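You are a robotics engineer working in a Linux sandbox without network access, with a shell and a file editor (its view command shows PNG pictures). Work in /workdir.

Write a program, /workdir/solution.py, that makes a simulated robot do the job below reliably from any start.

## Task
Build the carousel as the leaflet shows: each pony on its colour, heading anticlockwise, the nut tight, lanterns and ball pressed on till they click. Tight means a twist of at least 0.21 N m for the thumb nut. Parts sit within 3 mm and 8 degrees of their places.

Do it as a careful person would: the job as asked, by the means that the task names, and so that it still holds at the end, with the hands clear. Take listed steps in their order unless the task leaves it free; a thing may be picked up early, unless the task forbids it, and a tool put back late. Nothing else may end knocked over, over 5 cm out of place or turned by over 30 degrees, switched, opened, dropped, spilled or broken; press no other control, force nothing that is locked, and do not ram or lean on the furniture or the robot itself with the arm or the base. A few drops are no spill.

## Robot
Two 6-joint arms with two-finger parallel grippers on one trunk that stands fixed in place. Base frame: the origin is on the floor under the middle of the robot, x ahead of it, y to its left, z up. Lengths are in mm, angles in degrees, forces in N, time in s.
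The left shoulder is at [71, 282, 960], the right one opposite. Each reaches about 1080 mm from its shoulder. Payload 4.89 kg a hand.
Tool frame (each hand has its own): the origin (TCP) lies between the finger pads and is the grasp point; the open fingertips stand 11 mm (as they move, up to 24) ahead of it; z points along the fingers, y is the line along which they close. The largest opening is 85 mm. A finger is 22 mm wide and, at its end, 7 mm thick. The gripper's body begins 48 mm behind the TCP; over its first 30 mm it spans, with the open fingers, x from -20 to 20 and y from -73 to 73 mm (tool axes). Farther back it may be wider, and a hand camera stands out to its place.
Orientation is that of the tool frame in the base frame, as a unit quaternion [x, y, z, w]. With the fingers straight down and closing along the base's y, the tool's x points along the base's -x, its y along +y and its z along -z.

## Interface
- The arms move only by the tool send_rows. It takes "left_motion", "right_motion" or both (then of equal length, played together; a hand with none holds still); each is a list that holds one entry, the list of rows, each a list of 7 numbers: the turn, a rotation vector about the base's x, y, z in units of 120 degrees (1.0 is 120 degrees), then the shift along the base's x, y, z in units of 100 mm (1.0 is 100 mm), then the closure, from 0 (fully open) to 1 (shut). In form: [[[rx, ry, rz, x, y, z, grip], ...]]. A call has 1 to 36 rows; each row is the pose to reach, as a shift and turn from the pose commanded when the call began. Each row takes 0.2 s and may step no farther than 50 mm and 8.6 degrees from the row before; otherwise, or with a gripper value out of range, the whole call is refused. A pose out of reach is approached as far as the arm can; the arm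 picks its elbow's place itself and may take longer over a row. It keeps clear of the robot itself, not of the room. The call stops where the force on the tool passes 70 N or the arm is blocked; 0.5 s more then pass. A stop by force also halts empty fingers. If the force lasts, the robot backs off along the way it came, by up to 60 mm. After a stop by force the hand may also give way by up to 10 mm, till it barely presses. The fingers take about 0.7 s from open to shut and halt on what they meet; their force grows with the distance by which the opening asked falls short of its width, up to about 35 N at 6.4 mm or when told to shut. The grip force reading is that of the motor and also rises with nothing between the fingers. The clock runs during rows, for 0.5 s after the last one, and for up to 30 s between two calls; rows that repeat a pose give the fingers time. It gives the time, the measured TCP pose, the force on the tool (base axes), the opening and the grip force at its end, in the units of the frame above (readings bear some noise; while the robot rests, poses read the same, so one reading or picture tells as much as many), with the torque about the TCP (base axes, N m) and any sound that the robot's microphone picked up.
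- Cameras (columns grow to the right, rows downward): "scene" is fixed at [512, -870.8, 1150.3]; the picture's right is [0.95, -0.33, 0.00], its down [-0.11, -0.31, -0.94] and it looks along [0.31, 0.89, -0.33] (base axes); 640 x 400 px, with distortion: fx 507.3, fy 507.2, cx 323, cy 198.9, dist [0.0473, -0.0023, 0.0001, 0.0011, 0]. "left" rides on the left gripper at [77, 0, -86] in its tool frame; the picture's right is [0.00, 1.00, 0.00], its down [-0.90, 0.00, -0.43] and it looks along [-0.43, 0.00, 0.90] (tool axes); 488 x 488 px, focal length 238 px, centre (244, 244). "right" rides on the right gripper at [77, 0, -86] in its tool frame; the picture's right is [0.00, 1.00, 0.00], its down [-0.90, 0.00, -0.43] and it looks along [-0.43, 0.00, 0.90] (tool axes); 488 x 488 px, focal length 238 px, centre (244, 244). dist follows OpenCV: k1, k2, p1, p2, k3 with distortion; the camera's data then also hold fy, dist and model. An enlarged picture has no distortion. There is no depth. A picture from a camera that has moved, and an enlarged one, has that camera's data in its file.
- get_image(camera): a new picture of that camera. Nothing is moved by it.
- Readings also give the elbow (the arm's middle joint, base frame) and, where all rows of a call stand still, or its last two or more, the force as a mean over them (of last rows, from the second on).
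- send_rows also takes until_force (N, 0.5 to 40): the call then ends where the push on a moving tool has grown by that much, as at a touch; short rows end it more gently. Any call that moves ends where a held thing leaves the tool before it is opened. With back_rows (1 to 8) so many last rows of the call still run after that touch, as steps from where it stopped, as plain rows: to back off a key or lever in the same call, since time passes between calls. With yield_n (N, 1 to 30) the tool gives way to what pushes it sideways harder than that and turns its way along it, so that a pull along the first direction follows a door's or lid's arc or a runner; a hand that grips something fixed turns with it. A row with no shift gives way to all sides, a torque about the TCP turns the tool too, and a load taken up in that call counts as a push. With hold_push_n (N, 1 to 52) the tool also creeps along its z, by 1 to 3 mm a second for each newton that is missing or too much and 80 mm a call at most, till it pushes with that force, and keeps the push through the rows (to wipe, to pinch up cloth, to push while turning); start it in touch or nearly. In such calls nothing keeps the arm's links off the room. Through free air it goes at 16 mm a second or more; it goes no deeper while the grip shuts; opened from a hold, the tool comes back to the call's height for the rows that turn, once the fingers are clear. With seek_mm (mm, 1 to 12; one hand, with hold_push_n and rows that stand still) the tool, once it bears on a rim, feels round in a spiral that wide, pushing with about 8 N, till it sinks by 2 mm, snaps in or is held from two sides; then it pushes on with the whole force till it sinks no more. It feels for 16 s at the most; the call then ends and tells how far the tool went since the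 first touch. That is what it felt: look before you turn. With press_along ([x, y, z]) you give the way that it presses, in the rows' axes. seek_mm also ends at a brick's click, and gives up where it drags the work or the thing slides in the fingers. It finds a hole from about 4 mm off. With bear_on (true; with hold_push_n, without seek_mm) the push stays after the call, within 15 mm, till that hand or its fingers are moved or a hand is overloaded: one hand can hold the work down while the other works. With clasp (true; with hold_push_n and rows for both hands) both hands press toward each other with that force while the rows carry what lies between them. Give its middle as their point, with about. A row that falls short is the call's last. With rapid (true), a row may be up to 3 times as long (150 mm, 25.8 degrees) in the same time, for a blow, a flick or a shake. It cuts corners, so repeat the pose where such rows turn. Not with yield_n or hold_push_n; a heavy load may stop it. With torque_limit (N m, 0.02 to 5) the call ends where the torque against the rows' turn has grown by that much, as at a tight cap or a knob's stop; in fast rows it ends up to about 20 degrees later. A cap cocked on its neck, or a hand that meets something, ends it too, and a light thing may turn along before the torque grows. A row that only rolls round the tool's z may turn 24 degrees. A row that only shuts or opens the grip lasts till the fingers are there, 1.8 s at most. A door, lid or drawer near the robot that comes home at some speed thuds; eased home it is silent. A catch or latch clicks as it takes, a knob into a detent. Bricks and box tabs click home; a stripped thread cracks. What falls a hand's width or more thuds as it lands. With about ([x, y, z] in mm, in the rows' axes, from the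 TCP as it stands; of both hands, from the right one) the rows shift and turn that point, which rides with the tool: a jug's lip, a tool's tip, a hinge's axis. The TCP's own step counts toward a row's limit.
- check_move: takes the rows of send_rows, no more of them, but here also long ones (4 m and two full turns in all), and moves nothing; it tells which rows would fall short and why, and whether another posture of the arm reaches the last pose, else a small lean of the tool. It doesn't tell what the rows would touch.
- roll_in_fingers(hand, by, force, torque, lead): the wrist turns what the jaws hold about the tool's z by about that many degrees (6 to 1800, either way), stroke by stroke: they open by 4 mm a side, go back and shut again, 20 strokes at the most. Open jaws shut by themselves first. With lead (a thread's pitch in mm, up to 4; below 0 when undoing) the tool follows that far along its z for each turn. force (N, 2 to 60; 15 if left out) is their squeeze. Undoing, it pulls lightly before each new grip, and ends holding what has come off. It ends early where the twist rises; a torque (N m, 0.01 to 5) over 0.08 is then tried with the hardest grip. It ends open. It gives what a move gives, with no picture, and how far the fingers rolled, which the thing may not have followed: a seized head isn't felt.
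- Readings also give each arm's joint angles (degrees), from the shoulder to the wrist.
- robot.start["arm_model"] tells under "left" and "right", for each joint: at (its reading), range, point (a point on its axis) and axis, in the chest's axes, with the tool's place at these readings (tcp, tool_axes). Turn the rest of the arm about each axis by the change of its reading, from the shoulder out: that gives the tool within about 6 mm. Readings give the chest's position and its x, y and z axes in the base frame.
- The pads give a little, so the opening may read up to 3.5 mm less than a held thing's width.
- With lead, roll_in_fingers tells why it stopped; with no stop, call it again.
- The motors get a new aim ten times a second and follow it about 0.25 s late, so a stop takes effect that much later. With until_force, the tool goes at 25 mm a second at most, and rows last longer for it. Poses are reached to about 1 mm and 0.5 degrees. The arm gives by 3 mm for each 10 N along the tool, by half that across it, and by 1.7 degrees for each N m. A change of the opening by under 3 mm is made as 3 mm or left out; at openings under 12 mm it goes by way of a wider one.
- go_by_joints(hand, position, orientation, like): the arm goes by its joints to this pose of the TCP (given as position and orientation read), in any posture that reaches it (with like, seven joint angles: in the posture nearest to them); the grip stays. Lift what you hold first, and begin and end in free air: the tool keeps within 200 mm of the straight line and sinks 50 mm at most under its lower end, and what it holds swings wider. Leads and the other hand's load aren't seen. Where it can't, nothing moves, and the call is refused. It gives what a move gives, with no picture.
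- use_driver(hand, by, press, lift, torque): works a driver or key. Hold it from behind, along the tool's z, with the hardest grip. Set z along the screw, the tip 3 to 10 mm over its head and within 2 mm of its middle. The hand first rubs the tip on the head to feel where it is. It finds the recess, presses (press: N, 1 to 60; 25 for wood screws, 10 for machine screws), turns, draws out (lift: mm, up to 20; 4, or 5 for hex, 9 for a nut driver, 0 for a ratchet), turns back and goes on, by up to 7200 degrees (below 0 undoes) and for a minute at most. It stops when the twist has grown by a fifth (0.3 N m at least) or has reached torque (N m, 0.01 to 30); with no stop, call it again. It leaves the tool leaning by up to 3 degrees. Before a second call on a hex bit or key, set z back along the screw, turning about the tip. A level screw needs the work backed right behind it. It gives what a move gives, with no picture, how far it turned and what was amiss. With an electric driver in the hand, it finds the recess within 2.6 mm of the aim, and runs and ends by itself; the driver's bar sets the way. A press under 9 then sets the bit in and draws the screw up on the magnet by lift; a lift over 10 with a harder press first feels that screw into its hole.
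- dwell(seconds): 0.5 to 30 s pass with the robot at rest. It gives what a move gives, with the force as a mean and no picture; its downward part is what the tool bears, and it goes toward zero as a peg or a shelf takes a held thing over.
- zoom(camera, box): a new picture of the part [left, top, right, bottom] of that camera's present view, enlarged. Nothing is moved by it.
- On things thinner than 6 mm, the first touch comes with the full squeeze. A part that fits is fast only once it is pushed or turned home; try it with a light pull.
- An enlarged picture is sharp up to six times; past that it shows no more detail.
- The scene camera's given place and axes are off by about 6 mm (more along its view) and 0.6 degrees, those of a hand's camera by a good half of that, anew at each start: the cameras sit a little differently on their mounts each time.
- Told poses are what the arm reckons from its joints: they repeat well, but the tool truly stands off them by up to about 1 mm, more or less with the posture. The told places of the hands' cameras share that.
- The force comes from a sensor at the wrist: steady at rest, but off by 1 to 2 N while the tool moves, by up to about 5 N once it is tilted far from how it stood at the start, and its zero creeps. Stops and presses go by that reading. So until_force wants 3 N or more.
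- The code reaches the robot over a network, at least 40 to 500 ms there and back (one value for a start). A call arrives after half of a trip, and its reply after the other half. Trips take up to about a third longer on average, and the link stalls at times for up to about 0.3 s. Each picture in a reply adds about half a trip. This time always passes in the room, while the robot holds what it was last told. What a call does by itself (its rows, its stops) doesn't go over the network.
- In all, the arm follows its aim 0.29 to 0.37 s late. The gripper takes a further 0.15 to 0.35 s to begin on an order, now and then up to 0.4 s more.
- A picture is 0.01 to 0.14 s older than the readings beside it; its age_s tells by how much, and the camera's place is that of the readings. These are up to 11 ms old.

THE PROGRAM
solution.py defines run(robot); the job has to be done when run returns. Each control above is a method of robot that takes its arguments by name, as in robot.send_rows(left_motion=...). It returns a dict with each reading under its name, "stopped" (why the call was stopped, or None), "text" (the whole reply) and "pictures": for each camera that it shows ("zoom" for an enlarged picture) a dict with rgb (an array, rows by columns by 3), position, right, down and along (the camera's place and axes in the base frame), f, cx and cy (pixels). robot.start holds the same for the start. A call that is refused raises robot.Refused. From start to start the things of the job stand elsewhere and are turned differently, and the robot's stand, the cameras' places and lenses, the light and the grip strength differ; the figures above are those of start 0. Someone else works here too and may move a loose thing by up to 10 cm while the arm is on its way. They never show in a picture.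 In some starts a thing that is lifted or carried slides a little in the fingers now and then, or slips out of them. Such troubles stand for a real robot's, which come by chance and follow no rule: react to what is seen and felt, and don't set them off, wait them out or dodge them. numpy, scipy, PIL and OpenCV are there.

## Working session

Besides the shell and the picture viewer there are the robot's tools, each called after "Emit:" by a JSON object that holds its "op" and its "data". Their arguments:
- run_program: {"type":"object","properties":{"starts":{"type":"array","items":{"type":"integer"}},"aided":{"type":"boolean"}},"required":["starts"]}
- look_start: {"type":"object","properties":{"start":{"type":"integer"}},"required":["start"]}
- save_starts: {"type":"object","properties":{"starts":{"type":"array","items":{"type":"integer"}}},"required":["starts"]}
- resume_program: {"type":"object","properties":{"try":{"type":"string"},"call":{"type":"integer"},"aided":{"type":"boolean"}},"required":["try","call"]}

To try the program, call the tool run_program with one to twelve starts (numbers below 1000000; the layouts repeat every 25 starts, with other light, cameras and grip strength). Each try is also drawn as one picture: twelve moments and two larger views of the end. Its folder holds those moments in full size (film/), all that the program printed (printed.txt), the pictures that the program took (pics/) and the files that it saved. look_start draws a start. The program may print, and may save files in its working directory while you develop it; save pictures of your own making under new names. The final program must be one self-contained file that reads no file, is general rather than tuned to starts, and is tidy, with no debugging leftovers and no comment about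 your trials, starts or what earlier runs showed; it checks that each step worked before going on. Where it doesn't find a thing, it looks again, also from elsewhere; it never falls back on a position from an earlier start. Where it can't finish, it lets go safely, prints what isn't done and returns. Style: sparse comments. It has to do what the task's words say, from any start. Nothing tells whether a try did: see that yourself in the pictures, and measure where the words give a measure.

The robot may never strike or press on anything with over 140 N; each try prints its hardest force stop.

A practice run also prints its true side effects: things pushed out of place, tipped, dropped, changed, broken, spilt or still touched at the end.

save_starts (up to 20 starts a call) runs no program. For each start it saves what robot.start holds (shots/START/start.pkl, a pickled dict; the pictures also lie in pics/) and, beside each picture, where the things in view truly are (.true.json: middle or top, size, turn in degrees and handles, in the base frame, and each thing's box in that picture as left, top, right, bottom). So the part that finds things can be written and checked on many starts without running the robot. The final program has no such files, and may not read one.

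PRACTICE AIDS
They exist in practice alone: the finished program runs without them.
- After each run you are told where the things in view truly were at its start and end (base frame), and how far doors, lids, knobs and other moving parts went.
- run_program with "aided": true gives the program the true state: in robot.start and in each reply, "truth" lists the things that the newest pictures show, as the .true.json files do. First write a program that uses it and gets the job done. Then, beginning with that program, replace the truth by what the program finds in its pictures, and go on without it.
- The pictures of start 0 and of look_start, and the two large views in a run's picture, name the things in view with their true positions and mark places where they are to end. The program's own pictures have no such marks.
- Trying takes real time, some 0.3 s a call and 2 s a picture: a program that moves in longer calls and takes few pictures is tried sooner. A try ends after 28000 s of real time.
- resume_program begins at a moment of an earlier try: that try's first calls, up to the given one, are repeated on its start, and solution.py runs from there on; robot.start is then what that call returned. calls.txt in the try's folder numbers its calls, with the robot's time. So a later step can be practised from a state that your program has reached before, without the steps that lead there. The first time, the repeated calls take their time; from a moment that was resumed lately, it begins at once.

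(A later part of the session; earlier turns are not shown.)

```bash
cd /workdir && cat src/30_vision.py src/40_world.py
```

```text
# ---------------------------------------------------------------- seeing

# hue, its spread, least and most saturation
PALETTE = {'red': (357, 10, 0.45, 2), 'orange': (20, 7, 0.55, 2), 'gold': (41, 14, 0.53, 2), 'yellow': (47, 8, 0.52, 2),
           'green': (138, 18, 0.37, 2), 'teal': (175, 16, 0.4, 2), 'blue': (215, 8, 0.4, 2),
           'purple': (272, 24, 0.27, 2), 'pink': (328, 12, 0.38, 2), 'wood': (36, 10, 0.22, 0.5),
           'white': (0, 180, -1, 0.085), 'paper': (0, 180, -1, 0.13), 'cream': (0, 180, -1, 0.2)}
LOOKALIKES = [{'gold', 'yellow'}, {'white', 'cream'}, {'white', 'paper'}, {'white', ''}]
CREAM = np.array([1.05, 1.02, 0.93])


def hsv(rgb):
    return cv2.cvtColor(rgb.reshape(1, -1, 3), cv2.COLOR_RGB2HSV).reshape(rgb.shape)


def likeness(colours, name, slack=0.0):
    """From 0 to 1: how well HSV values match a named colour."""
    hue, spread, least, most = np.add(PALETTE[name], [0, 30 * slack, -0.6 * slack, slack])
    h, s, v = np.moveaxis(colours, -1, 0)
    lit = ramp(v, 0.03, 0.08) if least > 0 else ramp(v, 0.16, 0.3)
    return (ramp(abs(wrap(h - hue)), spread + 4, spread - 2) * ramp(s, least - 0.05, least + 0.05)
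            * ramp(s, most + 0.04, most - 0.04) * lit)


def colours_of(pieces):
    return np.array([piece.colour if piece else '' for piece in pieces], str)


class Lens:
    """What has been learnt of a hand's camera: how it sits on its mount, and its colour cast."""

    def __init__(self):
        self.offset, self.balance = np.eye(4), np.ones(3)


class View:
    def __init__(self, picture, lens, width, *blockers):
        axes = np.array([picture['right'], picture['down'], picture['along']]).T
        self.told = pose(Rotation.from_matrix(axes).as_matrix(), picture['position'])
        self.rgb = cv2.GaussianBlur(picture['rgb'].astype(np.float32) / 255, (0, 0), 0.7)
        self.focal, self.middle = picture['f'], np.array([picture['cx'], picture['cy']]) - 0.5
        self.lens, self.hands = lens, [gripper(width).put(self.told @ inverse(CAMERA)), *blockers]

    @property
    def pose(self):
        return self.told @ self.lens.offset

    @property
    def eye(self):
        return self.pose[:3, 3]

    def local(self, points):
        C = self.pose
        return (points - C[:3, 3]) @ C[:3, :3]

    def project(self, points):
        p = self.local(points)
        return self.middle + self.focal * p[..., :2] / np.maximum(p[..., 2:], 1e-3)

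    def rays(self, pixels):
        p = (pixels - self.middle) / self.focal
        return unit(np.concatenate([p, np.ones_like(p[..., :1])], -1) @ self.pose[:3, :3].T)

    def on_level(self, pixels, height):
        rays = self.rays(pixels)
        return self.eye + rays * ((height - self.eye[2]) / np.minimum(rays[..., 2], -1e-3))[..., None]

    def holds(self, pixels, margin=1):
        return np.all((pixels >= margin) & (pixels <= len(self.rgb) - 1 - margin), -1)

    def sample(self, pixels):
        at = pixels.astype(np.float32).reshape(len(pixels), -1, 2)
        rgb = cv2.remap(self.rgb, at[..., 0], at[..., 1], cv2.INTER_LINEAR, borderMode=cv2.BORDER_REPLICATE)
        return (rgb.reshape(*pixels.shape[:-1], 3) * self.lens.balance).astype(np.float32)

    @cached_property
    def colours(self):
        return hsv((self.rgb * self.lens.balance).astype(np.float32))

    def blobs(self, colour, others=(), region=True):
        """Middles and areas, in pixels, of the patches of a colour that the other things do not account for."""
        mask = ((likeness(self.colours, colour) > 0.5) & region).astype(np.uint8)
        for thing in others:
            for piece in thing.pieces:
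                if piece.colour in (colour, 'paper') or {colour, piece.colour} in LOOKALIKES:
                    points = apply(thing.pose, piece.points)
                    if self.local(points)[:, 2].min() > 10:
                        hull = cv2.convexHull(self.project(points).astype(np.int32))
                        cv2.fillConvexPoly(mask, hull, 0)
                        cv2.polylines(mask, [hull], True, 0, 5)
        _, _, stats, middles = cv2.connectedComponentsWithStats(cv2.morphologyEx(mask, cv2.MORPH_OPEN, np.ones((3, 3))))
        return middles[1:], stats[1:, cv2.CC_STAT_AREA]


class Outline:
    """Points along the edges that a thing shows in a view, and where the picture has them."""

    def __init__(self, view, thing, others):
        self.view, T = view, thing.pose
        spacing = np.clip(thing.radius / 18, 1, 2.5)
        points, normals, pieces = [np.zeros((0, 3))], [np.zeros((0, 2))], []
        for piece in thing.pieces:
            corners = apply(T, piece.points)
            depths = view.local(corners)[:, 2]
            if piece.trust and depths.min() > 10:
                pixels = view.project(corners)
                a = cv2.convexHull(pixels.astype(np.float32), returnPoints=False)[:, 0]
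                b = np.roll(a, -1)
                lengths = norm(pixels[b] - pixels[a], axis=1)
                ends = np.cumsum(lengths)
                along = np.arange(0, ends[-1], spacing * view.focal / depths.mean())
                k = np.searchsorted(ends, along, 'right')
                points.append(corners[b[k]] + (corners[a[k]] - corners[b[k]]) * ((ends[k] - along) / lengths[k])[:, None])
                normals.append(unit(pixels[b[k]] - pixels[a[k]])[:, ::-1] * [1, -1])
                pieces += [piece] * len(k)
        points, normals, pieces = np.vstack(points), np.vstack(normals), np.array(pieces, object)
        pixels, scale = view.project(points), view.focal / view.local(points)[:, 2]
        colours, far = colours_of(pieces), norm(points - view.eye, axis=1)
        trust, face = spacing * np.array([piece.trust for piece in pieces]), np.array([p.face for p in pieces], bool)
        step = 0.4 * scale[:, None] * normals
        rays = view.rays(np.vstack([pixels - step, pixels + step]))
        own, blocking = cast(view.eye, rays, [thing]), cast(view.eye, rays, [*view.hands, *others])
        (inside, outside), (_, depth) = np.split(own[1], 2), np.split(own[0], 2)
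        behind = np.split(colours_of(np.where(own[0] < blocking[0], own[1], blocking[1])), 2)[1]
        shown = (inside == pieces) & (depth > far - 3) & (face | (colours_of(outside) != colours))
        keep = shown & view.holds(pixels, 3) & (np.minimum(*np.split(blocking[0], 2)) > far - 3)
        keep &= face | (behind != colours)
        self.whole, self.trust = trust[shown].sum(), trust[keep]
        self.faint = np.array([a == b or {a, b} in LOOKALIKES for a, b in zip(colours[keep], behind[keep])], bool)
        self.local = apply(inverse(T), points[keep])
        self.pixels, self.normals, self.scale, self.colours = pixels[keep], normals[keep], scale[keep], colours[keep]

    def search(self, reach):
        """Looks along each normal, `reach` mm either way, for the edge of the right colour."""
        self.found, self.strength = self.pixels, np.zeros(len(self.pixels))
        if not len(self.pixels):
            return self
        steps = np.arange(-17, 18)
        stride = np.maximum(reach * self.scale / 12, 0.5)[:, None] * self.normals
        line = self.pixels[:, None] + stride[:, None] * steps[:, None]
        aside = self.normals[:, None, ::-1] * [1, -1] * np.maximum(0.25 * self.scale, 0.7)[:, None, None]
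        rgb = sum(self.view.sample(line + k * aside) for k in (-1, 0, 1)) / 3
        colours, tone = hsv(rgb), np.sqrt(rgb)
        slope = norm(tone[:, 6:-4] - tone[:, 4:-6], axis=2)
        rise = norm(tone[:, 8:-2] - tone[:, 2:-8], axis=2)
        fits = np.zeros_like(slope)
        for name in set(self.colours):
            rows = self.colours == name
            if name == 'hole':
                value = colours[rows, :, 2] + 0.02
                fits[rows] = ramp(value[:, 8:-2] / value[:, 2:-8], 1.1, 1.7)
            else:
                like, about = likeness(colours[rows], name), likeness(colours[rows], name, 0.12)
                within, beyond = (about[:, 2:-8] + about[:, :-10]) / 2, (like[:, 8:-2] + like[:, 10:]) / 2
                fits[rows] = (0.05 + 0.95 * within) * (1 - 0.75 * beyond * ~self.faint[rows, None])
        peak = np.pad((slope[:, 1:-1] >= slope[:, 2:]) & (slope[:, 1:-1] > slope[:, :-2]), ((0, 0), (1, 1)))
        merit = peak * fits * ramp(rise, 0.015, 0.09) * self.view.holds(line[:, 5:-5], 2)
        rows = np.arange(len(merit))
        best = np.argmax(merit * np.sqrt(slope) * np.exp(-(steps[5:-5] / 11) ** 2), 1).clip(1, 23)
        a, b, c = (slope[rows, best + k] for k in (-1, 0, 1))
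        exact = best - 12 + np.clip(0.5 * (a - c) / np.minimum(a - 2 * b + c, -1e-6), -0.5, 0.5)
        self.found, self.strength = self.pixels + exact[:, None] * stride, merit[rows, best]
        return self

    def misses(self, T):
        """How far, in mm, the edges found lie outside those of the thing at pose T."""
        return np.sum((self.found - self.view.project(apply(T, self.local))) * self.normals, 1) / self.scale

    def slopes(self, T, pivot):
        points = apply(T, self.local)
        p = self.view.local(points)
        pull = np.column_stack([self.normals, -np.sum(self.normals * p[:, :2], 1) / p[:, 2]]) @ self.view.pose[:3, :3].T
        return np.hstack([pull, np.radians(np.cross(points - pivot, pull))])

    def agreement(self, T):
        return self.strength * np.exp(-(self.misses(T) / (0.6 + 1 / self.scale)) ** 2)


def fit(views, thing, others, spread, reaches, frame=np.eye(3), floor=None, least=0.0):
    """Moves a thing till its edges lie on those in the views. Returns the share of them that agree.

    `spread` is how far it may be off, in three shifts and three turns along the axes of `frame`;
    `floor` is the height at which it rests, and how sure that is; `least` is the share of it that should show.
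    """
    guess, T, axes = thing.pose, thing.pose, np.kron(np.eye(2), frame)
    stiffness = axes @ np.diag(np.asarray(spread, float) ** -2) @ axes.T
    for reach in reaches:
        outlines = [Outline(view, thing.put(T), others).search(reach) for view in views]
        for _ in range(4):
            pivot = apply(T, thing.centre)
            H = stiffness.copy()
            g = stiffness @ np.r_[apply(guess, thing.centre) - pivot, rotvec(guess[:3, :3] @ T[:3, :3].T)]
            for outline in outlines:
                J, miss = outline.slopes(T, pivot), outline.misses(T)
                noise = np.hypot(0.2 * reach, 0.3 / outline.scale)
                weight = 0.2 * outline.strength * outline.trust / noise ** 2 / (1 + (miss / (2.5 * noise)) ** 2) ** 2
                H, g = H + J.T @ (J * weight[:, None]), g + J.T @ (miss * weight)
            if floor:
                H[2, 2] += floor[1] ** -2
                g[2] += (floor[0] - apply(T, thing.points)[:, 2].min()) / floor[1] ** 2
            step = np.linalg.solve(H, g)
            T = shifted(turned(T, rotation(step[3:]), pivot), step[:3])
    thing.put(T)
    shown = max(sum(outline.trust.sum() for outline in outlines), least * outlines[0].whole)
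    agreed = sum(outline.agreement(T) @ outline.trust for outline in outlines)
    return agreed / (shown + 10)


def guesses(view, thing, others, near, within, orientations, count):
    """Poses at about the height of `near`, and `within` mm of it, in which the thing best covers its colours."""
    far = norm(near - view.eye)
    aim = swing(view.pose[:3, 2], unit(near - view.eye)) @ view.pose[:3, :3]
    cell = thing.radius / 16
    half = 18 + int(within / cell)
    steps = np.arange(-half, half + 1) * cell / far
    rays = unit(np.dstack([*np.meshgrid(steps, steps), np.ones((len(steps),) * 2)]) @ aim.T)
    pixels = view.project(view.eye + rays)
    colours = hsv(view.sample(pixels))
    depth, struck = cast(view.eye, rays.reshape(-1, 3), [*view.hands, *others])
    known = colours_of(struck).reshape(rays.shape[:2])
    clear = view.holds(pixels) & (depth.reshape(known.shape) > far - 0.5 * thing.radius)
    names = sorted({piece.colour for piece in thing.pieces} & set(PALETTE))
    evidence = []
    for name in names:
        alike = np.isin(known, [name, *(other for pair in LOOKALIKES if name in pair for other in pair)])
        signs = np.minimum(2 * likeness(colours, name) - 1, np.where(alike, 0.15, 1))
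        evidence.append(np.where(clear, signs, -0.1).astype(np.float32))
    results = []
    for R in orientations:
        labels = np.zeros((37, 37), np.uint8)
        for piece in sorted(thing.pieces, key=lambda piece: R[2] @ piece.centre):
            if piece.colour in names:
                p = (piece.points - thing.centre) @ (R.T @ aim) + far * UP
                corners = (18 + p[:, :2] / p[:, 2:] * far / cell) * 16
                cv2.fillConvexPoly(labels, cv2.convexHull(corners.astype(np.int32)), names.index(piece.colour) + 1, shift=4)
        score = sum(cv2.matchTemplate(layer, (labels == k + 1).astype(np.float32), cv2.TM_CCORR)
                    for k, layer in enumerate(evidence))
        _, best, _, (column, row) = cv2.minMaxLoc(score)
        if best > 0.1 * np.count_nonzero(labels):
            results.append((best, R, rays[row + 18, column + 18]))
    chosen = []
    for _, R, ray in sorted(results, key=lambda result: -result[0]):
        if len(chosen) < count and all(norm(rotvec(R @ T[:3, :3].T)) > 28 for T in chosen):
            chosen.append(pose(R, view.eye + far * ray - R @ thing.centre))
    return chosen


def spot_deck(view, deck):
    """Finds the bare deck by its ring of coloured spots. Returns how well the best place fits."""
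    marks = {colour: SPOT_RING * heading(angle) for colour, angle in SPOTS.items()}
    probes = np.array([mark + 13 * heading(np.arange(0, 360, 45.0)) for mark in marks.values()])
    between = np.vstack([radius * heading(np.array(STUDS, float)) for radius in (35, SPOT_RING)])
    found = {}
    for colour in SPOTS:
        middles, areas = view.blobs(colour)
        found[colour] = view.on_level(middles[np.argsort(-areas)[:8]], view.eye[2] - 1) - view.eye
    best = 0
    for one, two in itertools.combinations(SPOTS, 2):
        for a, b in itertools.product(found[one], found[two]):
            drop = norm(marks[two] - marks[one]) / max(norm(b - a), 1e-6)
            if 100 < drop < 700:
                R = turn(UP, azimuth(b - a) - azimuth(marks[two] - marks[one]))
                T = pose(R, view.eye + drop * a - R @ marks[one])
                colours = hsv(view.sample(view.project(apply(T, probes))))
                score = np.mean([likeness(row, colour).mean() for row, colour in zip(colours, SPOTS)])
                score *= np.mean(hsv(view.sample(view.project(apply(T, between))))[:, 1] < 0.35)
                if score > best:
                    best = score
                    deck.put(T)
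    return best


def balance_colours(views, deck):
    """Takes out a camera's colour cast, by the deck's cream top."""
    lens = views[0].lens
    between = apply(deck.pose, np.vstack([radius * heading(np.array(STUDS, float)) for radius in (35, 50, 65, 78)]))
    rgb = np.vstack([view.sample(view.project(between)) for view in views])
    lens.balance = lens.balance * CREAM / np.median(rgb / rgb.mean(1, keepdims=True), 0)


def calibrate(views, deck, marks, level=None):
    """Finds how a camera sits on its mount from where it saw the deck's marks in several views.

    Returns the deck's pose and the largest miss in mm.
    """
    lens, guess = views[0].lens, deck.pose

    def misses(v):
        lens.offset = pose(rotation(v[3:6]), v[:3])
        T = pose(turn(UP, v[9]) @ guess[:3, :3], guess[:3, 3] + v[6:9])
        return T, np.array([view.local(apply(T, SPOT_RING * heading(np.array([*SPOTS.values()], float)))) - seen
                            for view, seen in zip(views, marks)])

    def cost(v):
        T, miss = misses(v)
        height = 0 if level is None else (T[2, 3] - level) / 0.05
        return np.r_[(miss / [1, 1, 2.5]).ravel(), v[:3] / 4, v[3:6] / 0.4, height]

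    T, miss = misses(least_squares(cost, np.zeros(10)).x)
    return T, abs(miss[..., :2]).max()
# ---------------------------------------------------------------- the bench and what is known to be on it

SEEN = 0.3


class Bench:
    """The board's frame has its origin on its top, where the deck belongs; x points to the leaflet."""

    def __init__(self):
        self.deck = deck()
        self.board = Thing('board', [Piece('wood', block([-170, -430, -BOARD_HEIGHT], [130, 430, 0]))])
        self.ground = Thing('ground', [Piece('table', block([-240, -625, -60], [400, 565, -BOARD_HEIGHT]), 0),
                                       Piece('wood', block([-170, -430, -60], [130, 430, 0]), 0)])
        pegs = [Piece('wood', lathe((3.5, 0), (3.5, 7), sides=8) + [x, y, 0], 0)
                for x in (-125, -60) for y in (200, 280, 360)]
        tenons = [Piece('wood', block([x - 3.5, y - 7, 0], [x + 3.5, y + 7, TENON_HEIGHT]), 0)
                  for x in (20, 85) for y in (195, 290, 385)]
        self.rack = Thing('rack', pegs + tenons)
        blue = [[172, 380, -11], [172, 430, -11], [190, 478, -11], [400, 460, -11], [400, 290, -11], [250, 290, -11],
                [182, 375, 35], [182, 430, 35], [225, 350, 100], [225, 420, 100], [320, 330, 110], [320, 430, 110]]
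        pink = [[195, -230, -11], [195, -290, -11], [250, -470, -11], [400, -470, -11], [400, -280, -11],
                [195, -235, 25], [245, -330, 75], [260, -420, 75], [340, -310, 80], [340, -420, 80]]
        self.cloths = Thing('cloths', [Piece('blue', np.array(blue, float), 0), Piece('pink', np.array(pink, float), 0)])
        screen = [[x, y, z] for x, y in [(-325, -620), (-580, -555), (-800, -650), (-325, -900)] for z in (-700, 225)]
        self.furniture = Thing('furniture', [Piece('grey', np.array(screen, float), 0),
                                             Piece('grey', block([-30, -1100, -700], [500, -650, 700]), 0)])
        self.leaflet = Thing('leaflet', [Piece('paper', slab([(0, -11), (4, -11), (150, 258), (146, 260)], 415))])
        for thing in self.ground, self.rack, self.cloths, self.furniture:
            thing.put(np.eye(4), self.board)
        self.drums = [ring(colour + ' drum', colour, 36, 28) for colour in DRUMS]
        self.lanterns = [lantern() for _ in STUDS]
        self.ponies = [pony(colour) for colour in SPOTS]
        self.canopy, self.collar, self.nut, self.ball = canopy(), ring('collar', 'blue', 26, 10), nut(), ball()
        self.parts = [self.canopy, *self.ponies, *self.drums, self.collar, self.nut, self.ball, *self.lanterns]

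    def things(self, *without):
        every = [self.ground, self.rack, self.cloths, self.furniture, self.leaflet, self.deck, *self.parts]
        return [thing for thing in every if thing.local is not None and thing not in without]

    def loose(self):
        return [part for part in self.parts if part.carrier is None]

    def carousel(self):
        """The deck with all that is on it, as one thing."""
        pieces = [Piece(piece.colour, apply(part.local, piece.points), piece.trust, piece.face)
                  for part in self.parts if part.carrier is self.deck for piece in part.pieces]
        return Thing('carousel', self.deck.pieces + pieces).put(self.deck.pose)

    def scenery(self):
        return [thing for thing in self.things(self.deck) if thing.carrier is not self.deck]

    def lay_out(self):
        self.board.put(shifted(self.deck.pose, -DECK_HEIGHT * UP))
        self.leaflet.put(self.board.pose @ pose(p=[165, 0, 0]))

    def set_level(self, level):
        """Corrects the height of the deck's top, and of everything else with it."""
        rise = (level - DECK_HEIGHT - self.board.pose[2, 3]) * UP
        for thing in self.things(self.deck) + [self.board]:
            if thing.carrier is None:
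                thing.put(shifted(thing.local, rise))
        self.deck.put(shifted(self.deck.pose, (level - self.deck.pose[2, 3]) * UP))

    def fit_fixtures(self, views):
        others = [self.cloths, self.deck]
        fit(views, self.board, others, [40, 40, 1e-3, 1e-3, 1e-3, 8], [50, 30, 15, 8, 4, 2])
        self.leaflet.put(self.board.pose @ pose(p=[178, 0, 0]))
        if fit(views, self.leaflet, others, [20, 30, 1e-3, 1e-3, 1e-3, 4], [45, 30, 15, 8, 4]) < 0.1:
            self.leaflet.put(self.board.pose @ pose(p=[150, 0, 0]))

    def table_in(self, view):
        """Marks the pixels of a view that look down on the table."""
        steps = np.arange(2, len(view.rgb), 4.0)
        points = view.on_level(np.dstack(np.meshgrid(steps, steps)), self.board.pose[2, 3] - BOARD_HEIGHT)
        x, y, _ = np.moveaxis(apply(inverse(self.board.pose), points), -1, 0)
        return np.kron((x > -228) & (x < 330) & (y > -615) & (y < 555), np.ones((4, 4), bool))

    def free_spots(self, part):
        """Points on the board with room for a part and the fingers, the handiest first."""
        spots = apply(self.board.pose, grid(range(-140, 60, 20), range(-400, 401, 20), [0]))
        gaps = [thing.gaps(spots + 12 * UP, np.zeros(len(spots)), 200) for thing in self.things(part, self.ground)]
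        gaps = np.min(gaps, 0) - norm(part.points[:, :2], axis=1).max()
        cost = np.max([norm(spots - arm_base(side), axis=1) for side in (1, -1)], 0) - 4 * np.minimum(gaps, 70)
        chosen = []
        for spot in spots[gaps > 22][np.argsort(cost[gaps > 22])]:
            if all(norm(spot - other) > 90 for other in chosen):
                chosen.append(spot)
        return chosen[:4]

    def unrest(self, part):
        """How far a part is from lying on the table, the board or the deck."""
        points = apply(part.pose, part.points)
        return abs(min(thing.gaps(points, np.zeros(len(points)), 20).min() for thing in (self.ground, self.deck)))

    def leaning(self, part):
        x, y, _ = apply(inverse(self.board.pose) @ part.pose, part.points).T
        over = (x > -170) & (x < 130) & (abs(y) < 430)
        return over.any() and not over.all()

    def sighting(self, views, part, near, within):
        """The score and pose of the likeliest way in which a loose part lies near a place in the first view."""
        view, others, before, best = views[0], self.things(part), part.local, (0, None)
        for orientations, count, tilt in (part.rests, 3, 1.5), (part.leans, 2, 10):
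            for T in guesses(view, part, others, near, within, orientations, count):
                ray = apply(T, part.centre) - view.eye
                for level in self.board.pose[2, 3] + np.array([-BOARD_HEIGHT, 0, DECK_HEIGHT]):
                    part.put(shifted(T, ray * (level - apply(T, part.points)[:, 2].min()) / min(ray[2], -1)))
                    if self.unrest(part) < 9:
                        spread = [6, 6, 6, tilt, tilt, 12]
                        score = fit(views, part, others, spread, [4, 2.5, 1.5, 1.2], floor=(level, 0.7), least=0.7)
                        score *= ramp(self.unrest(part), 8, 3) * (0.9 if part.pose[2, 2] < -0.8 else 1)
                        score *= 1 if orientations is part.rests else 0.95 if self.leaning(part) else 0.75
                        best = max(best, (score, part.pose), key=lambda sighting: sighting[0])
        part.put(before)
        return best

    def scan(self, views, parts):
        """Searches whole views for loose parts; those not found lose their place."""
        tables = [self.table_in(view) for view in views]
        for part in parts:
            part.put(None)
        for _, group in itertools.groupby(parts, lambda part: part.name):
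            group, found = list(group), []
            part, colour = group[0], group[0].pieces[0].colour
            patch = np.vstack([piece.points for piece in part.pieces if piece.colour == colour])
            height = self.board.pose[2, 3] + min(patch[:, 2].mean(), part.radius) - 5
            clues = []
            for view, table in zip(views, tables):
                for pixel, area in zip(*view.blobs(colour, self.things(), table)):
                    near = view.on_level(pixel, height)
                    size = np.sqrt(area) * view.local(near)[2] / view.focal / norm(np.ptp(patch, axis=0))
                    if 0.15 < size < 1:
                        clues.append((norm(near - view.eye), view, near))
            for _, view, near in sorted(clues, key=lambda clue: clue[0]):
                if all(score < 0.5 or norm(apply(T, part.centre) - near) > part.radius for score, T in found):
                    also = [other for other in views if other is not view and other.holds(other.project(near))]
                    also.sort(key=lambda other: norm(near - other.eye))
                    found.append(self.sighting([view, *also[:1]], part, near, part.radius))
            for score, T in sorted(found, key=lambda sighting: -sighting[0]):
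                taken = [other.middle for other in parts if other.local is not None]
                if group and score > SEEN and all(norm(apply(T, part.centre) - at) > 15 for at in taken):
                    group.pop(0).put(T)
```

```bash
cd /workdir && cat src/50_arm.py src/55_planner.py
```

```text
# ---------------------------------------------------------------- an arm

class Trouble(Exception):
    """A step did not work out."""


def straight(start, end, step):
    """Poses on the straight way to `end`, at most `step` mm apart."""
    shift, spin = end[:3, 3] - start[:3, 3], rotvec(end[:3, :3] @ start[:3, :3].T)
    count = int(max(norm(shift) / step, norm(spin) / 6)) + 1
    t = np.arange(1, count + 1)[:, None] / count
    return pose(rotation(t * spin) @ start[:3, :3], start[:3, 3] + t * shift)


class Arm:
    def __init__(self, robot, name, side):
        self.robot, self.name, self.side = robot, name, side
        self.lens, self.partner, self.parked = Lens(), None, arm_body(home(side), side)
        self.opening, self.held, self.span, self.clicked = OPEN, None, 0, False
        self.read(robot.start)

    def read(self, reply):
        R = Rotation.from_quat(reply[self.name + '_orientation']).as_matrix()
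        self.pose, self.width = pose(R, reply[self.name + '_position']), reply[self.name + '_width']
        self.force = np.array(reply[self.name + '_contact_force'])
        self.torque = np.array(reply[self.name + '_wrist_torque'])
        self.clicked |= any(sound in reply.get('text', '').partition('heard')[2] for sound in ('snap', 'click'))

    @property
    def holding(self):
        return abs(self.width - self.span) < 4

    @property
    def body(self):
        return arm_body(self.pose, self.side)

    def play(self, poses, **options):
        """Goes through tool poses, one to a row. Returns why it was stopped, if it was."""
        base = self.pose
        for first in range(0, len(poses), 20):
            batch = np.array(poses[first:first + 20])
            rows = np.column_stack([rotvec(batch[:, :3, :3] @ base[:3, :3].T) / 120, (batch[:, :3, 3] - base[:3, 3]) / 100,
                                    np.full(len(batch), 1 - self.opening / OPEN)])
            reply = self.robot.send_rows(**{self.name + '_motion': [rows.tolist()]}, **options)
            self.read(reply)
            base = batch[-1]
            if reply['stopped']:
                return reply['stopped']
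            if not options and norm(self.pose[:3, 3] - base[:3, 3]) > 15 + 0.5 * norm(self.force):
                return f'the {self.name} arm fell short'
        return None

    def follow(self, poses):
        stopped = self.play([*poses, poses[-1], poses[-1]])
        if stopped:
            self.play([self.pose] * 2)
            raise Trouble(stopped)

    def move(self, target, step=12):
        self.follow(straight(self.pose, target, step))

    def settle(self, target):
        self.move(target)
        if norm(self.pose[:3, 3] - target[:3, 3]) > 1.2:
            self.move(target)

    def feel(self, target, force=4, step=5):
        """Goes toward a pose till the tool meets something. Tells whether it did."""
        return bool(self.play([*straight(self.pose, target, step), target], until_force=force))

    def press(self, force, seek=None):
        """Pushes straight down with a force; with `seek`, feels that far round for a hole first."""
        self.play([self.pose] * 2, hold_push_n=force, press_along=[0, 0, -1], **({'seek_mm': seek} if seek else {}))

    def ease_off(self):
        for _ in range(4):
            if self.force[2] > 3:
                self.play([shifted(self.pose, 0.4 * self.force[2] * UP)] * 3)

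    def grip(self, opening):
        if opening != self.opening:
            self.opening = opening
            self.play([self.pose] * 4)

    def view(self, picture, *blockers):
        return View(picture, self.lens, self.width, self.partner.body, *blockers)

    def zoom(self, left, top, size):
        box = [int(left), int(top), int(left + size), int(top + size)]
        return self.robot.zoom(camera=self.name, box=box)['pictures']['zoom']

    def look(self, point, field):
        """An enlarged view, `field` mm wide, around a point."""
        p = apply(inverse(self.pose @ CAMERA @ self.lens.offset), point)
        scale = FOCAL / max(p[2], 30)
        size = int(np.clip(field * scale, PIXELS / 6 + 1, PIXELS))
        return self.view(self.zoom(*np.clip(PIXELS / 2 + scale * p[:2] - size / 2, 0, PIXELS - size), size))

    def look_around(self):
        """The camera's whole view at twice its resolution."""
        half = PIXELS // 2
        tiles = [[self.zoom(left, top, half) for left in (0, half)] for top in (0, half)]
        rgb = np.vstack([np.hstack([tile['rgb'] for tile in row]) for row in tiles])
        return self.view({**tiles[0][0], 'rgb': rgb}, *([self.held.copy().put(self.held.pose)] if self.held else []))
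# ---------------------------------------------------------------- planning grips and ways

STAND_OFF, HOVER, MARGIN = 80.0, 16.0, 16.0
RETREAT = np.array([0, 10, 22, 36, 55, STAND_OFF])[:, None]
Holds = namedtuple('Holds', 'poses quality width opening')
Plan = namedtuple('Plan', 'merit arm part holds pick rest')


def side_grips(part, leans):
    tip, (low, high) = tip_reach(part.width), part.band
    band = np.linspace(low, high, 15)[:, None] * UP
    poses, quality = [], []
    for lean, level, depth in grid(leans, [-12, -8, -4, 0, 2.5, 5, 9], [3.5, 5.5, 8, 11, 16]):
        R = turn(Y, lean) @ DOWN
        x, _, z = R @ [[-11, 11], [0, 0], [tip, tip]]
        poses.append(pose(R, [depth - x.max() if lean < 0 else -depth - x.min(), 0,
                              low + level - z.min() if abs(lean) <= 90 else high - level - z.max()]))
        x, _, z = apply(inverse(poses[-1]), band).T
        covered = ramp(np.minimum.reduce([11 - abs(x), tip - z, z + 8]), -0.5, 5).mean() * (high - low)
        quality.append(min(covered / min(high - low, 18), 1))
    return np.array(poses), np.array(quality)


def end_grips(part):
    roll, shift, depth = grid([90, -90], [-4, 0, 4], [3.5, 5.5, 8, 11]).T
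    R = turn(Y, 90.0) @ turn(UP, roll)
    poses = backed(pose(R, part.height / 2 * UP + shift[:, None] * Y), tip_reach(part.height) - depth[:, None])
    return poses, 0.9 * ramp(depth, -0.5, 5) - 0.02 * abs(shift)


def knob_grips(part, leans):
    yaw, tip, lean = grid(range(0, 360, 15), [0, -10, 10], leans).T
    R = turn(UP, yaw) @ turn(X, tip) @ turn(Y, lean) @ DOWN
    quality = 0.7 + 0.3 * ramp(abs(heading(yaw)[:, 1]), 0.1, 0.6) - 0.015 * abs(tip) - 0.004 * abs(lean)
    return backed(pose(R, np.mean(part.band) * UP), tip_reach(part.width) - 10), quality


def grips(part, slack, anyhow=False, endwise=False):
    """Tool poses in a part's frame, and how surely each holds it; unless `anyhow`, those fit for mounting it."""
    if endwise:
        poses, quality = end_grips(part)
    elif part.keyed:
        poses, quality = knob_grips(part, range(-90, 91, 15) if anyhow else range(-42, 43, 7))
    else:
        poses, quality = side_grips(part, range(-168, 180, 12) if anyhow else range(-70, 85, 7))
    width = part.height if endwise else part.width
    keep = (quality > 0.25) & (sphere_gaps(poses, hand_spheres(width + 8), [part.copy().put(np.eye(4))], 2) > 1.5)
    return Holds(poses[keep], quality[keep] + slack / 30, width, width + slack)


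def equivalents(part, T, flips=False):
    """Poses in which a part looks the same as at T: spun all round if it stands, in finer steps if it lies."""
    angles = np.arange(0, 360, 360.0 if part.keyed else 15.0)
    if abs(T[2, 2]) < 0.6 and not part.keyed:
        angles = azimuth(T[2]) + grid([0, 180], [0, -4, 4, -8, 8, -14, 14, -22, 22, -32, 32, -45, 45]).sum(1)
    spins = T @ pose(turn(UP, angles))
    return np.vstack([spins, spins @ pose(turn(X, 180), part.height * UP)]) if flips and part.reversible else spins


def sphere_gaps(poses, spheres, things, beyond, side=None):
    """For each pose, the least gap between the things and spheres that ride on it; with a side, that arm's too."""
    radii = np.r_[spheres[:, 3], [LINK_RADIUS] * 8 if side else []]
    flat, least = poses.reshape(-1, 4, 4), []
    for batch in np.array_split(flat, 1 + len(flat) * len(radii) // 40000):
        centres = spheres[:, :3] @ batch[:, :3, :3].transpose(0, 2, 1) + batch[:, None, :3, 3]
        if side:
            centres = np.hstack([centres, solve_arm(batch, side)[2]])
        gaps = [thing.gaps(centres.reshape(-1, 3), np.tile(radii, len(batch)), beyond) for thing in things]
        least.append(np.min(gaps, 0).reshape(len(batch), len(radii)).min(1))
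    return np.concatenate(least).reshape(poses.shape[:-2])


def padded_hand(width, rough=False):
    """The hand's spheres, enlarged behind the fingers; or, roughly, the few that touch things first."""
    spheres = hand_spheres(width)
    spheres[:, 3] += 3 * (spheres[:, 2] < -15)
    return spheres[np.unique(np.argmax(spheres[:, :3] @ directions(40).T + spheres[:, 3:], 0))] if rough else spheres


def ease(arm, poses, things, width, opening, lift, rough=False):
    """How easily an arm gets its open hand to these poses and lifts a part from them; -inf if not at all."""
    things, rises = [*things, arm.partner.parked], np.linspace(0, lift, 2 + int(lift / 20))[:, None] * UP
    ways = [(opening, backed(poses[:, None], RETREAT[:1] if rough else RETREAT)),
            (width, shifted(poses[:, None], rises[-1:] if rough else rises))]
    spare, roll, _ = solve_arm(np.hstack([way for _, way in ways]), arm.side)
    room = np.where(spare.min(1) > 2, 8.0, 0)
    for gap, way in ways:
        some = room > 1
        if some.any():
            room[some] = np.minimum(room[some], sphere_gaps(way[some], padded_hand(gap, rough), things, 8, arm.side).min(1))
    merit = 0.6 * np.sqrt(ramp(room, 1, 8)) + 0.4 * np.sqrt(ramp(spare.min(1), 2, 30)) - 0.0004 * abs(roll[:, 0])
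    return np.where(room > 1, merit, -np.inf)


class Options:
    """Tool poses, by grip and by the part's turn about its axis, at which a part may be taken or left.

    Their merits start as quick upper bounds and are made exact when they matter.
    """

    def __init__(self, arms, places, holds, things, lift):
        self.arms, self.holds, self.poses = arms, holds, places[None] @ holds.poses[:, None]
        self.terms = things, holds.width, holds.opening, lift
        rough = [ease(arm, self.poses.reshape(-1, 4, 4), *self.terms, rough=True) for arm in arms]
        self.merit = np.reshape(rough, (len(arms), *self.poses.shape[:2]))
        self.exact = np.isinf(self.merit)

    def refine(self, k, grip):
        merit, exact = self.merit[k, grip], self.exact[k, grip]
        if exact[merit.argmax()]:
            return False
        rows = np.argsort(np.where(exact, np.inf, -merit))[:min(4, np.sum(~exact))]
        merit[rows], exact[rows] = ease(self.arms[k], self.poses[grip, rows], *self.terms), True
        return True


def choose(*options, least=-1.0):
    """The merit and the arm of the best grip that suits all the options, and the tool's pose at the first."""
    first = options[0]
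    total = first.holds.quality + sum(each.merit.max(2) for each in options)
    while total.max() > least:
        k, grip = np.unravel_index(total.argmax(), total.shape)
        if not any(each.refine(k, grip) for each in options):
            return total.max(), first.arms[k], first.poses[grip, first.merit[k, grip].argmax()]
        total[k, grip] = first.holds.quality[grip] + sum(each.merit[k, grip].max() for each in options)
    return None


def paced(poses, room):
    """Picks rows from a finely drawn way; the last is repeated, so that the corner is not cut."""
    shifts = norm(np.diff(poses[:, :3, 3], axis=0), axis=1)
    turns = norm(rotvec(poses[1:, :3, :3] @ poses[:-1, :3, :3].transpose(0, 2, 1)), axis=1)
    step = np.clip(room[:len(shifts)], 9, 40)
    clock = np.cumsum(np.maximum(shifts / step, turns / np.minimum(6, 2 + step / 4)))
    return poses[[*np.searchsorted(clock, np.arange(1, clock[-1])) + 1, -1, -1]]


def route(arm, target, things):
    """Rows that take an arm and what it holds to a pose, clear of the things; slow where it is tight."""
    things, spheres = [*things, arm.partner.body], padded_hand(max(arm.width, arm.opening))
    if arm.held:
        points = apply(arm.held.local, arm.held.points[::1 + len(arm.held.points) // 250])
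        spheres = np.vstack([spheres, np.column_stack([points, np.zeros(len(points))])])
    ends = np.array([arm.pose, target])
    tight = sphere_gaps(ends, spheres, things, MARGIN, arm.side) - 1
    reach = min(0, solve_arm(arm.pose, arm.side)[0] - 1)
    nearby = [shifted(backed(ends, back), rise * UP) for back, rise in grid([0, 50, 110], [0, 35, 75, 120])]
    nodes = configuration(np.vstack(nearby), arm.side)
    random = np.random.default_rng(int(norm(ends) * 1000))
    noise = random.normal([-30, 0, 70, 0, 0, 0], [70, 70, 60, 18, 18, 40], (120, 6)) * np.linspace(0.3, 1.4, 120)[:, None]
    nodes = np.vstack([nodes, nodes[0] + random.uniform(-0.3, 1.3, (120, 1)).clip(0, 1) * (nodes[1] - nodes[0]) + noise])

    def span(a, b):
        return norm((b - a) * [1, 1, 1, 3, 3, 1.7], axis=-1)

    def free(way):
        poses = tool_pose(way, arm.side)
        wanted = np.minimum(MARGIN, (tight + 0.1 * np.maximum(span(way[:, None], nodes[:2]) - 40, 0)).min(1))
        return ((solve_arm(poses, arm.side)[0] >= reach) & (abs(way[:, 5]) < 175)
                & (sphere_gaps(poses, spheres, things, MARGIN, arm.side) >= wanted))

    def passable(a, b):
        way = np.linspace(a, b, 2 + int(span(a, b) / 10))
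        return free(way[::5]).all() and free(way).all()

    queue, left = [(0, 0, [0])], {0, 1, *np.flatnonzero(free(nodes))}
    while queue:
        _, length, path = heapq.heappop(queue)
        if path[-1] not in left or len(path) > 1 and not passable(*nodes[path[-2:]]):
            continue
        if path[-1] == 1:
            legs = [tool_pose(np.linspace(a, b, 3 + int(span(a, b) / 4)), arm.side) for a, b in zip(nodes[path], nodes[path[1:]])]
            return np.vstack([paced(leg, sphere_gaps(leg[::3], spheres, things, 45, arm.side).repeat(3)) for leg in legs])
        left.remove(path[-1])
        for k in left:
            so_far = length + span(nodes[path[-1]], nodes[k]) + 40
            heapq.heappush(queue, (so_far + 1.5 * span(nodes[k], nodes[1]), so_far, path + [k]))
    raise Trouble('no free way was found')


def resting(part, R, spot):
    return pose(R, spot - R @ part.centre * [1, 1, 0] - (part.points @ R[2]).min() * UP)


def better(*plans):
    return max(filter(None, plans), key=lambda plan: plan.merit, default=None)


class Planner:
    SLACKS, GOOD = (14, 8), 1.9

    def __init__(self, bench, arms):
        self.bench, self.arms = bench, arms

    def taking(self, part, holds, without=()):
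        places = equivalents(part, part.pose, flips=True)
        return Options(self.arms, places, holds, self.bench.things(part, *without), part.rise)

    def leaving(self, part, holds, goal, travel=0):
        return Options(self.arms, equivalents(part, goal), holds, self.bench.things(part), travel + HOVER)

    def placing(self, arm, goal, travel=0):
        """The goal, turned about its axis as suits the arm and the part that it holds; and the opening to use."""
        part = arm.held
        for slack in *self.SLACKS, 5:
            holds = Holds(inverse(part.local)[None], np.zeros(1), arm.span, arm.span + slack)
            places = equivalents(part, goal, flips=True)
            found = choose(Options([arm], places, holds, self.bench.things(part), travel + HOVER))
            if found:
                return found[2] @ part.local, holds.opening
        return None

    def direct(self, parts, arrivals):
        """The best way to take one of these like parts and leave it at the goal in one grip."""
        best = None
        for leaving in arrivals:
            for part in parts:
                found = choose(self.taking(part, leaving.holds), leaving, least=best.merit if best else -1)
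                if found:
                    best = Plan(*found[:2], part, leaving.holds, found[2], None)
            if best:
                break
        return best

    def rest_poses(self, part):
        """Poses in which a part may be set down for a while."""
        upright = turn(UP, np.arange(0, 360, 45.0 if part.keyed else 360))
        lying = turn(UP, np.array([180.0, 135, 225, 90, 270])) @ turn(Y, part.lies) if part.lies else []
        return [resting(part, R, spot) for spot in self.bench.free_spots(part) for R in (*upright, *lying)]

    def any_holds(self, part, slacks):
        kinds = (False, True) if part.lies and abs(part.pose[2, 2]) < 0.6 else (False,)
        return [grips(part, slack, anyhow=True, endwise=endwise) for slack in slacks for endwise in kinds]

    def regrip(self, part, arrivals=None, slacks=SLACKS):
        """A way to set a part down out of the way, or so that it can be carried to the goal from there."""
        before, best = part.pose, None
        for holds in self.any_holds(part, slacks):
            taking = self.taking(part, holds)
            for rest in self.rest_poses(part) if choose(taking) else []:
                found = choose(taking, self.leaving(part, holds, rest), least=best.merit if best else -1)
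                onward = found and arrivals and self.direct([part.put(rest)], arrivals)
                part.put(before)
                if found and (onward or not arrivals):
                    merit = min(found[0], onward.merit if onward else np.inf)
                    best = better(best, Plan(merit, found[1], part, holds, found[2], rest))
                    if merit > self.GOOD + 0.35:
                        return best
            if best:
                break
        return best

    def blockers(self, part, slacks):
        """Loose parts that have to be moved before this one can be gripped."""
        near = [other for other in self.bench.loose() if other.local is not None and other is not part]
        near = sorted(near, key=lambda other: norm(other.middle - part.middle))[:5]
        for holds in self.any_holds(part, slacks):
            free = choose(self.taking(part, holds, near))
            if free:
                for other in near[::-1]:
                    fewer = [each for each in near if each is not other]
                    near = fewer if choose(self.taking(part, holds, fewer), least=free[0] - 0.25) else near
                return near
        return []

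    def next_move(self, parts, goal, travel):
        """What to pick up next so that one of these like parts gets to the goal."""
        name, parts = parts[0].name, [part for part in parts if part.local is not None]
        if not parts:
            raise Trouble(f'the {name} was not found')
        arrivals = [self.leaving(parts[0], grips(parts[0], slack), goal, travel) for slack in self.SLACKS]
        best = self.direct(parts, arrivals)
        for slacks in self.SLACKS, (5,):
            for part in parts:
                if not best or best.merit < self.GOOD:
                    best = better(best, self.regrip(part, arrivals, slacks))
            for part in parts:
                for other in self.blockers(part, slacks) if not best else []:
                    best = best or self.regrip(other)
            if best:
                return best
        raise Trouble(f'the {name} cannot be reached')
```

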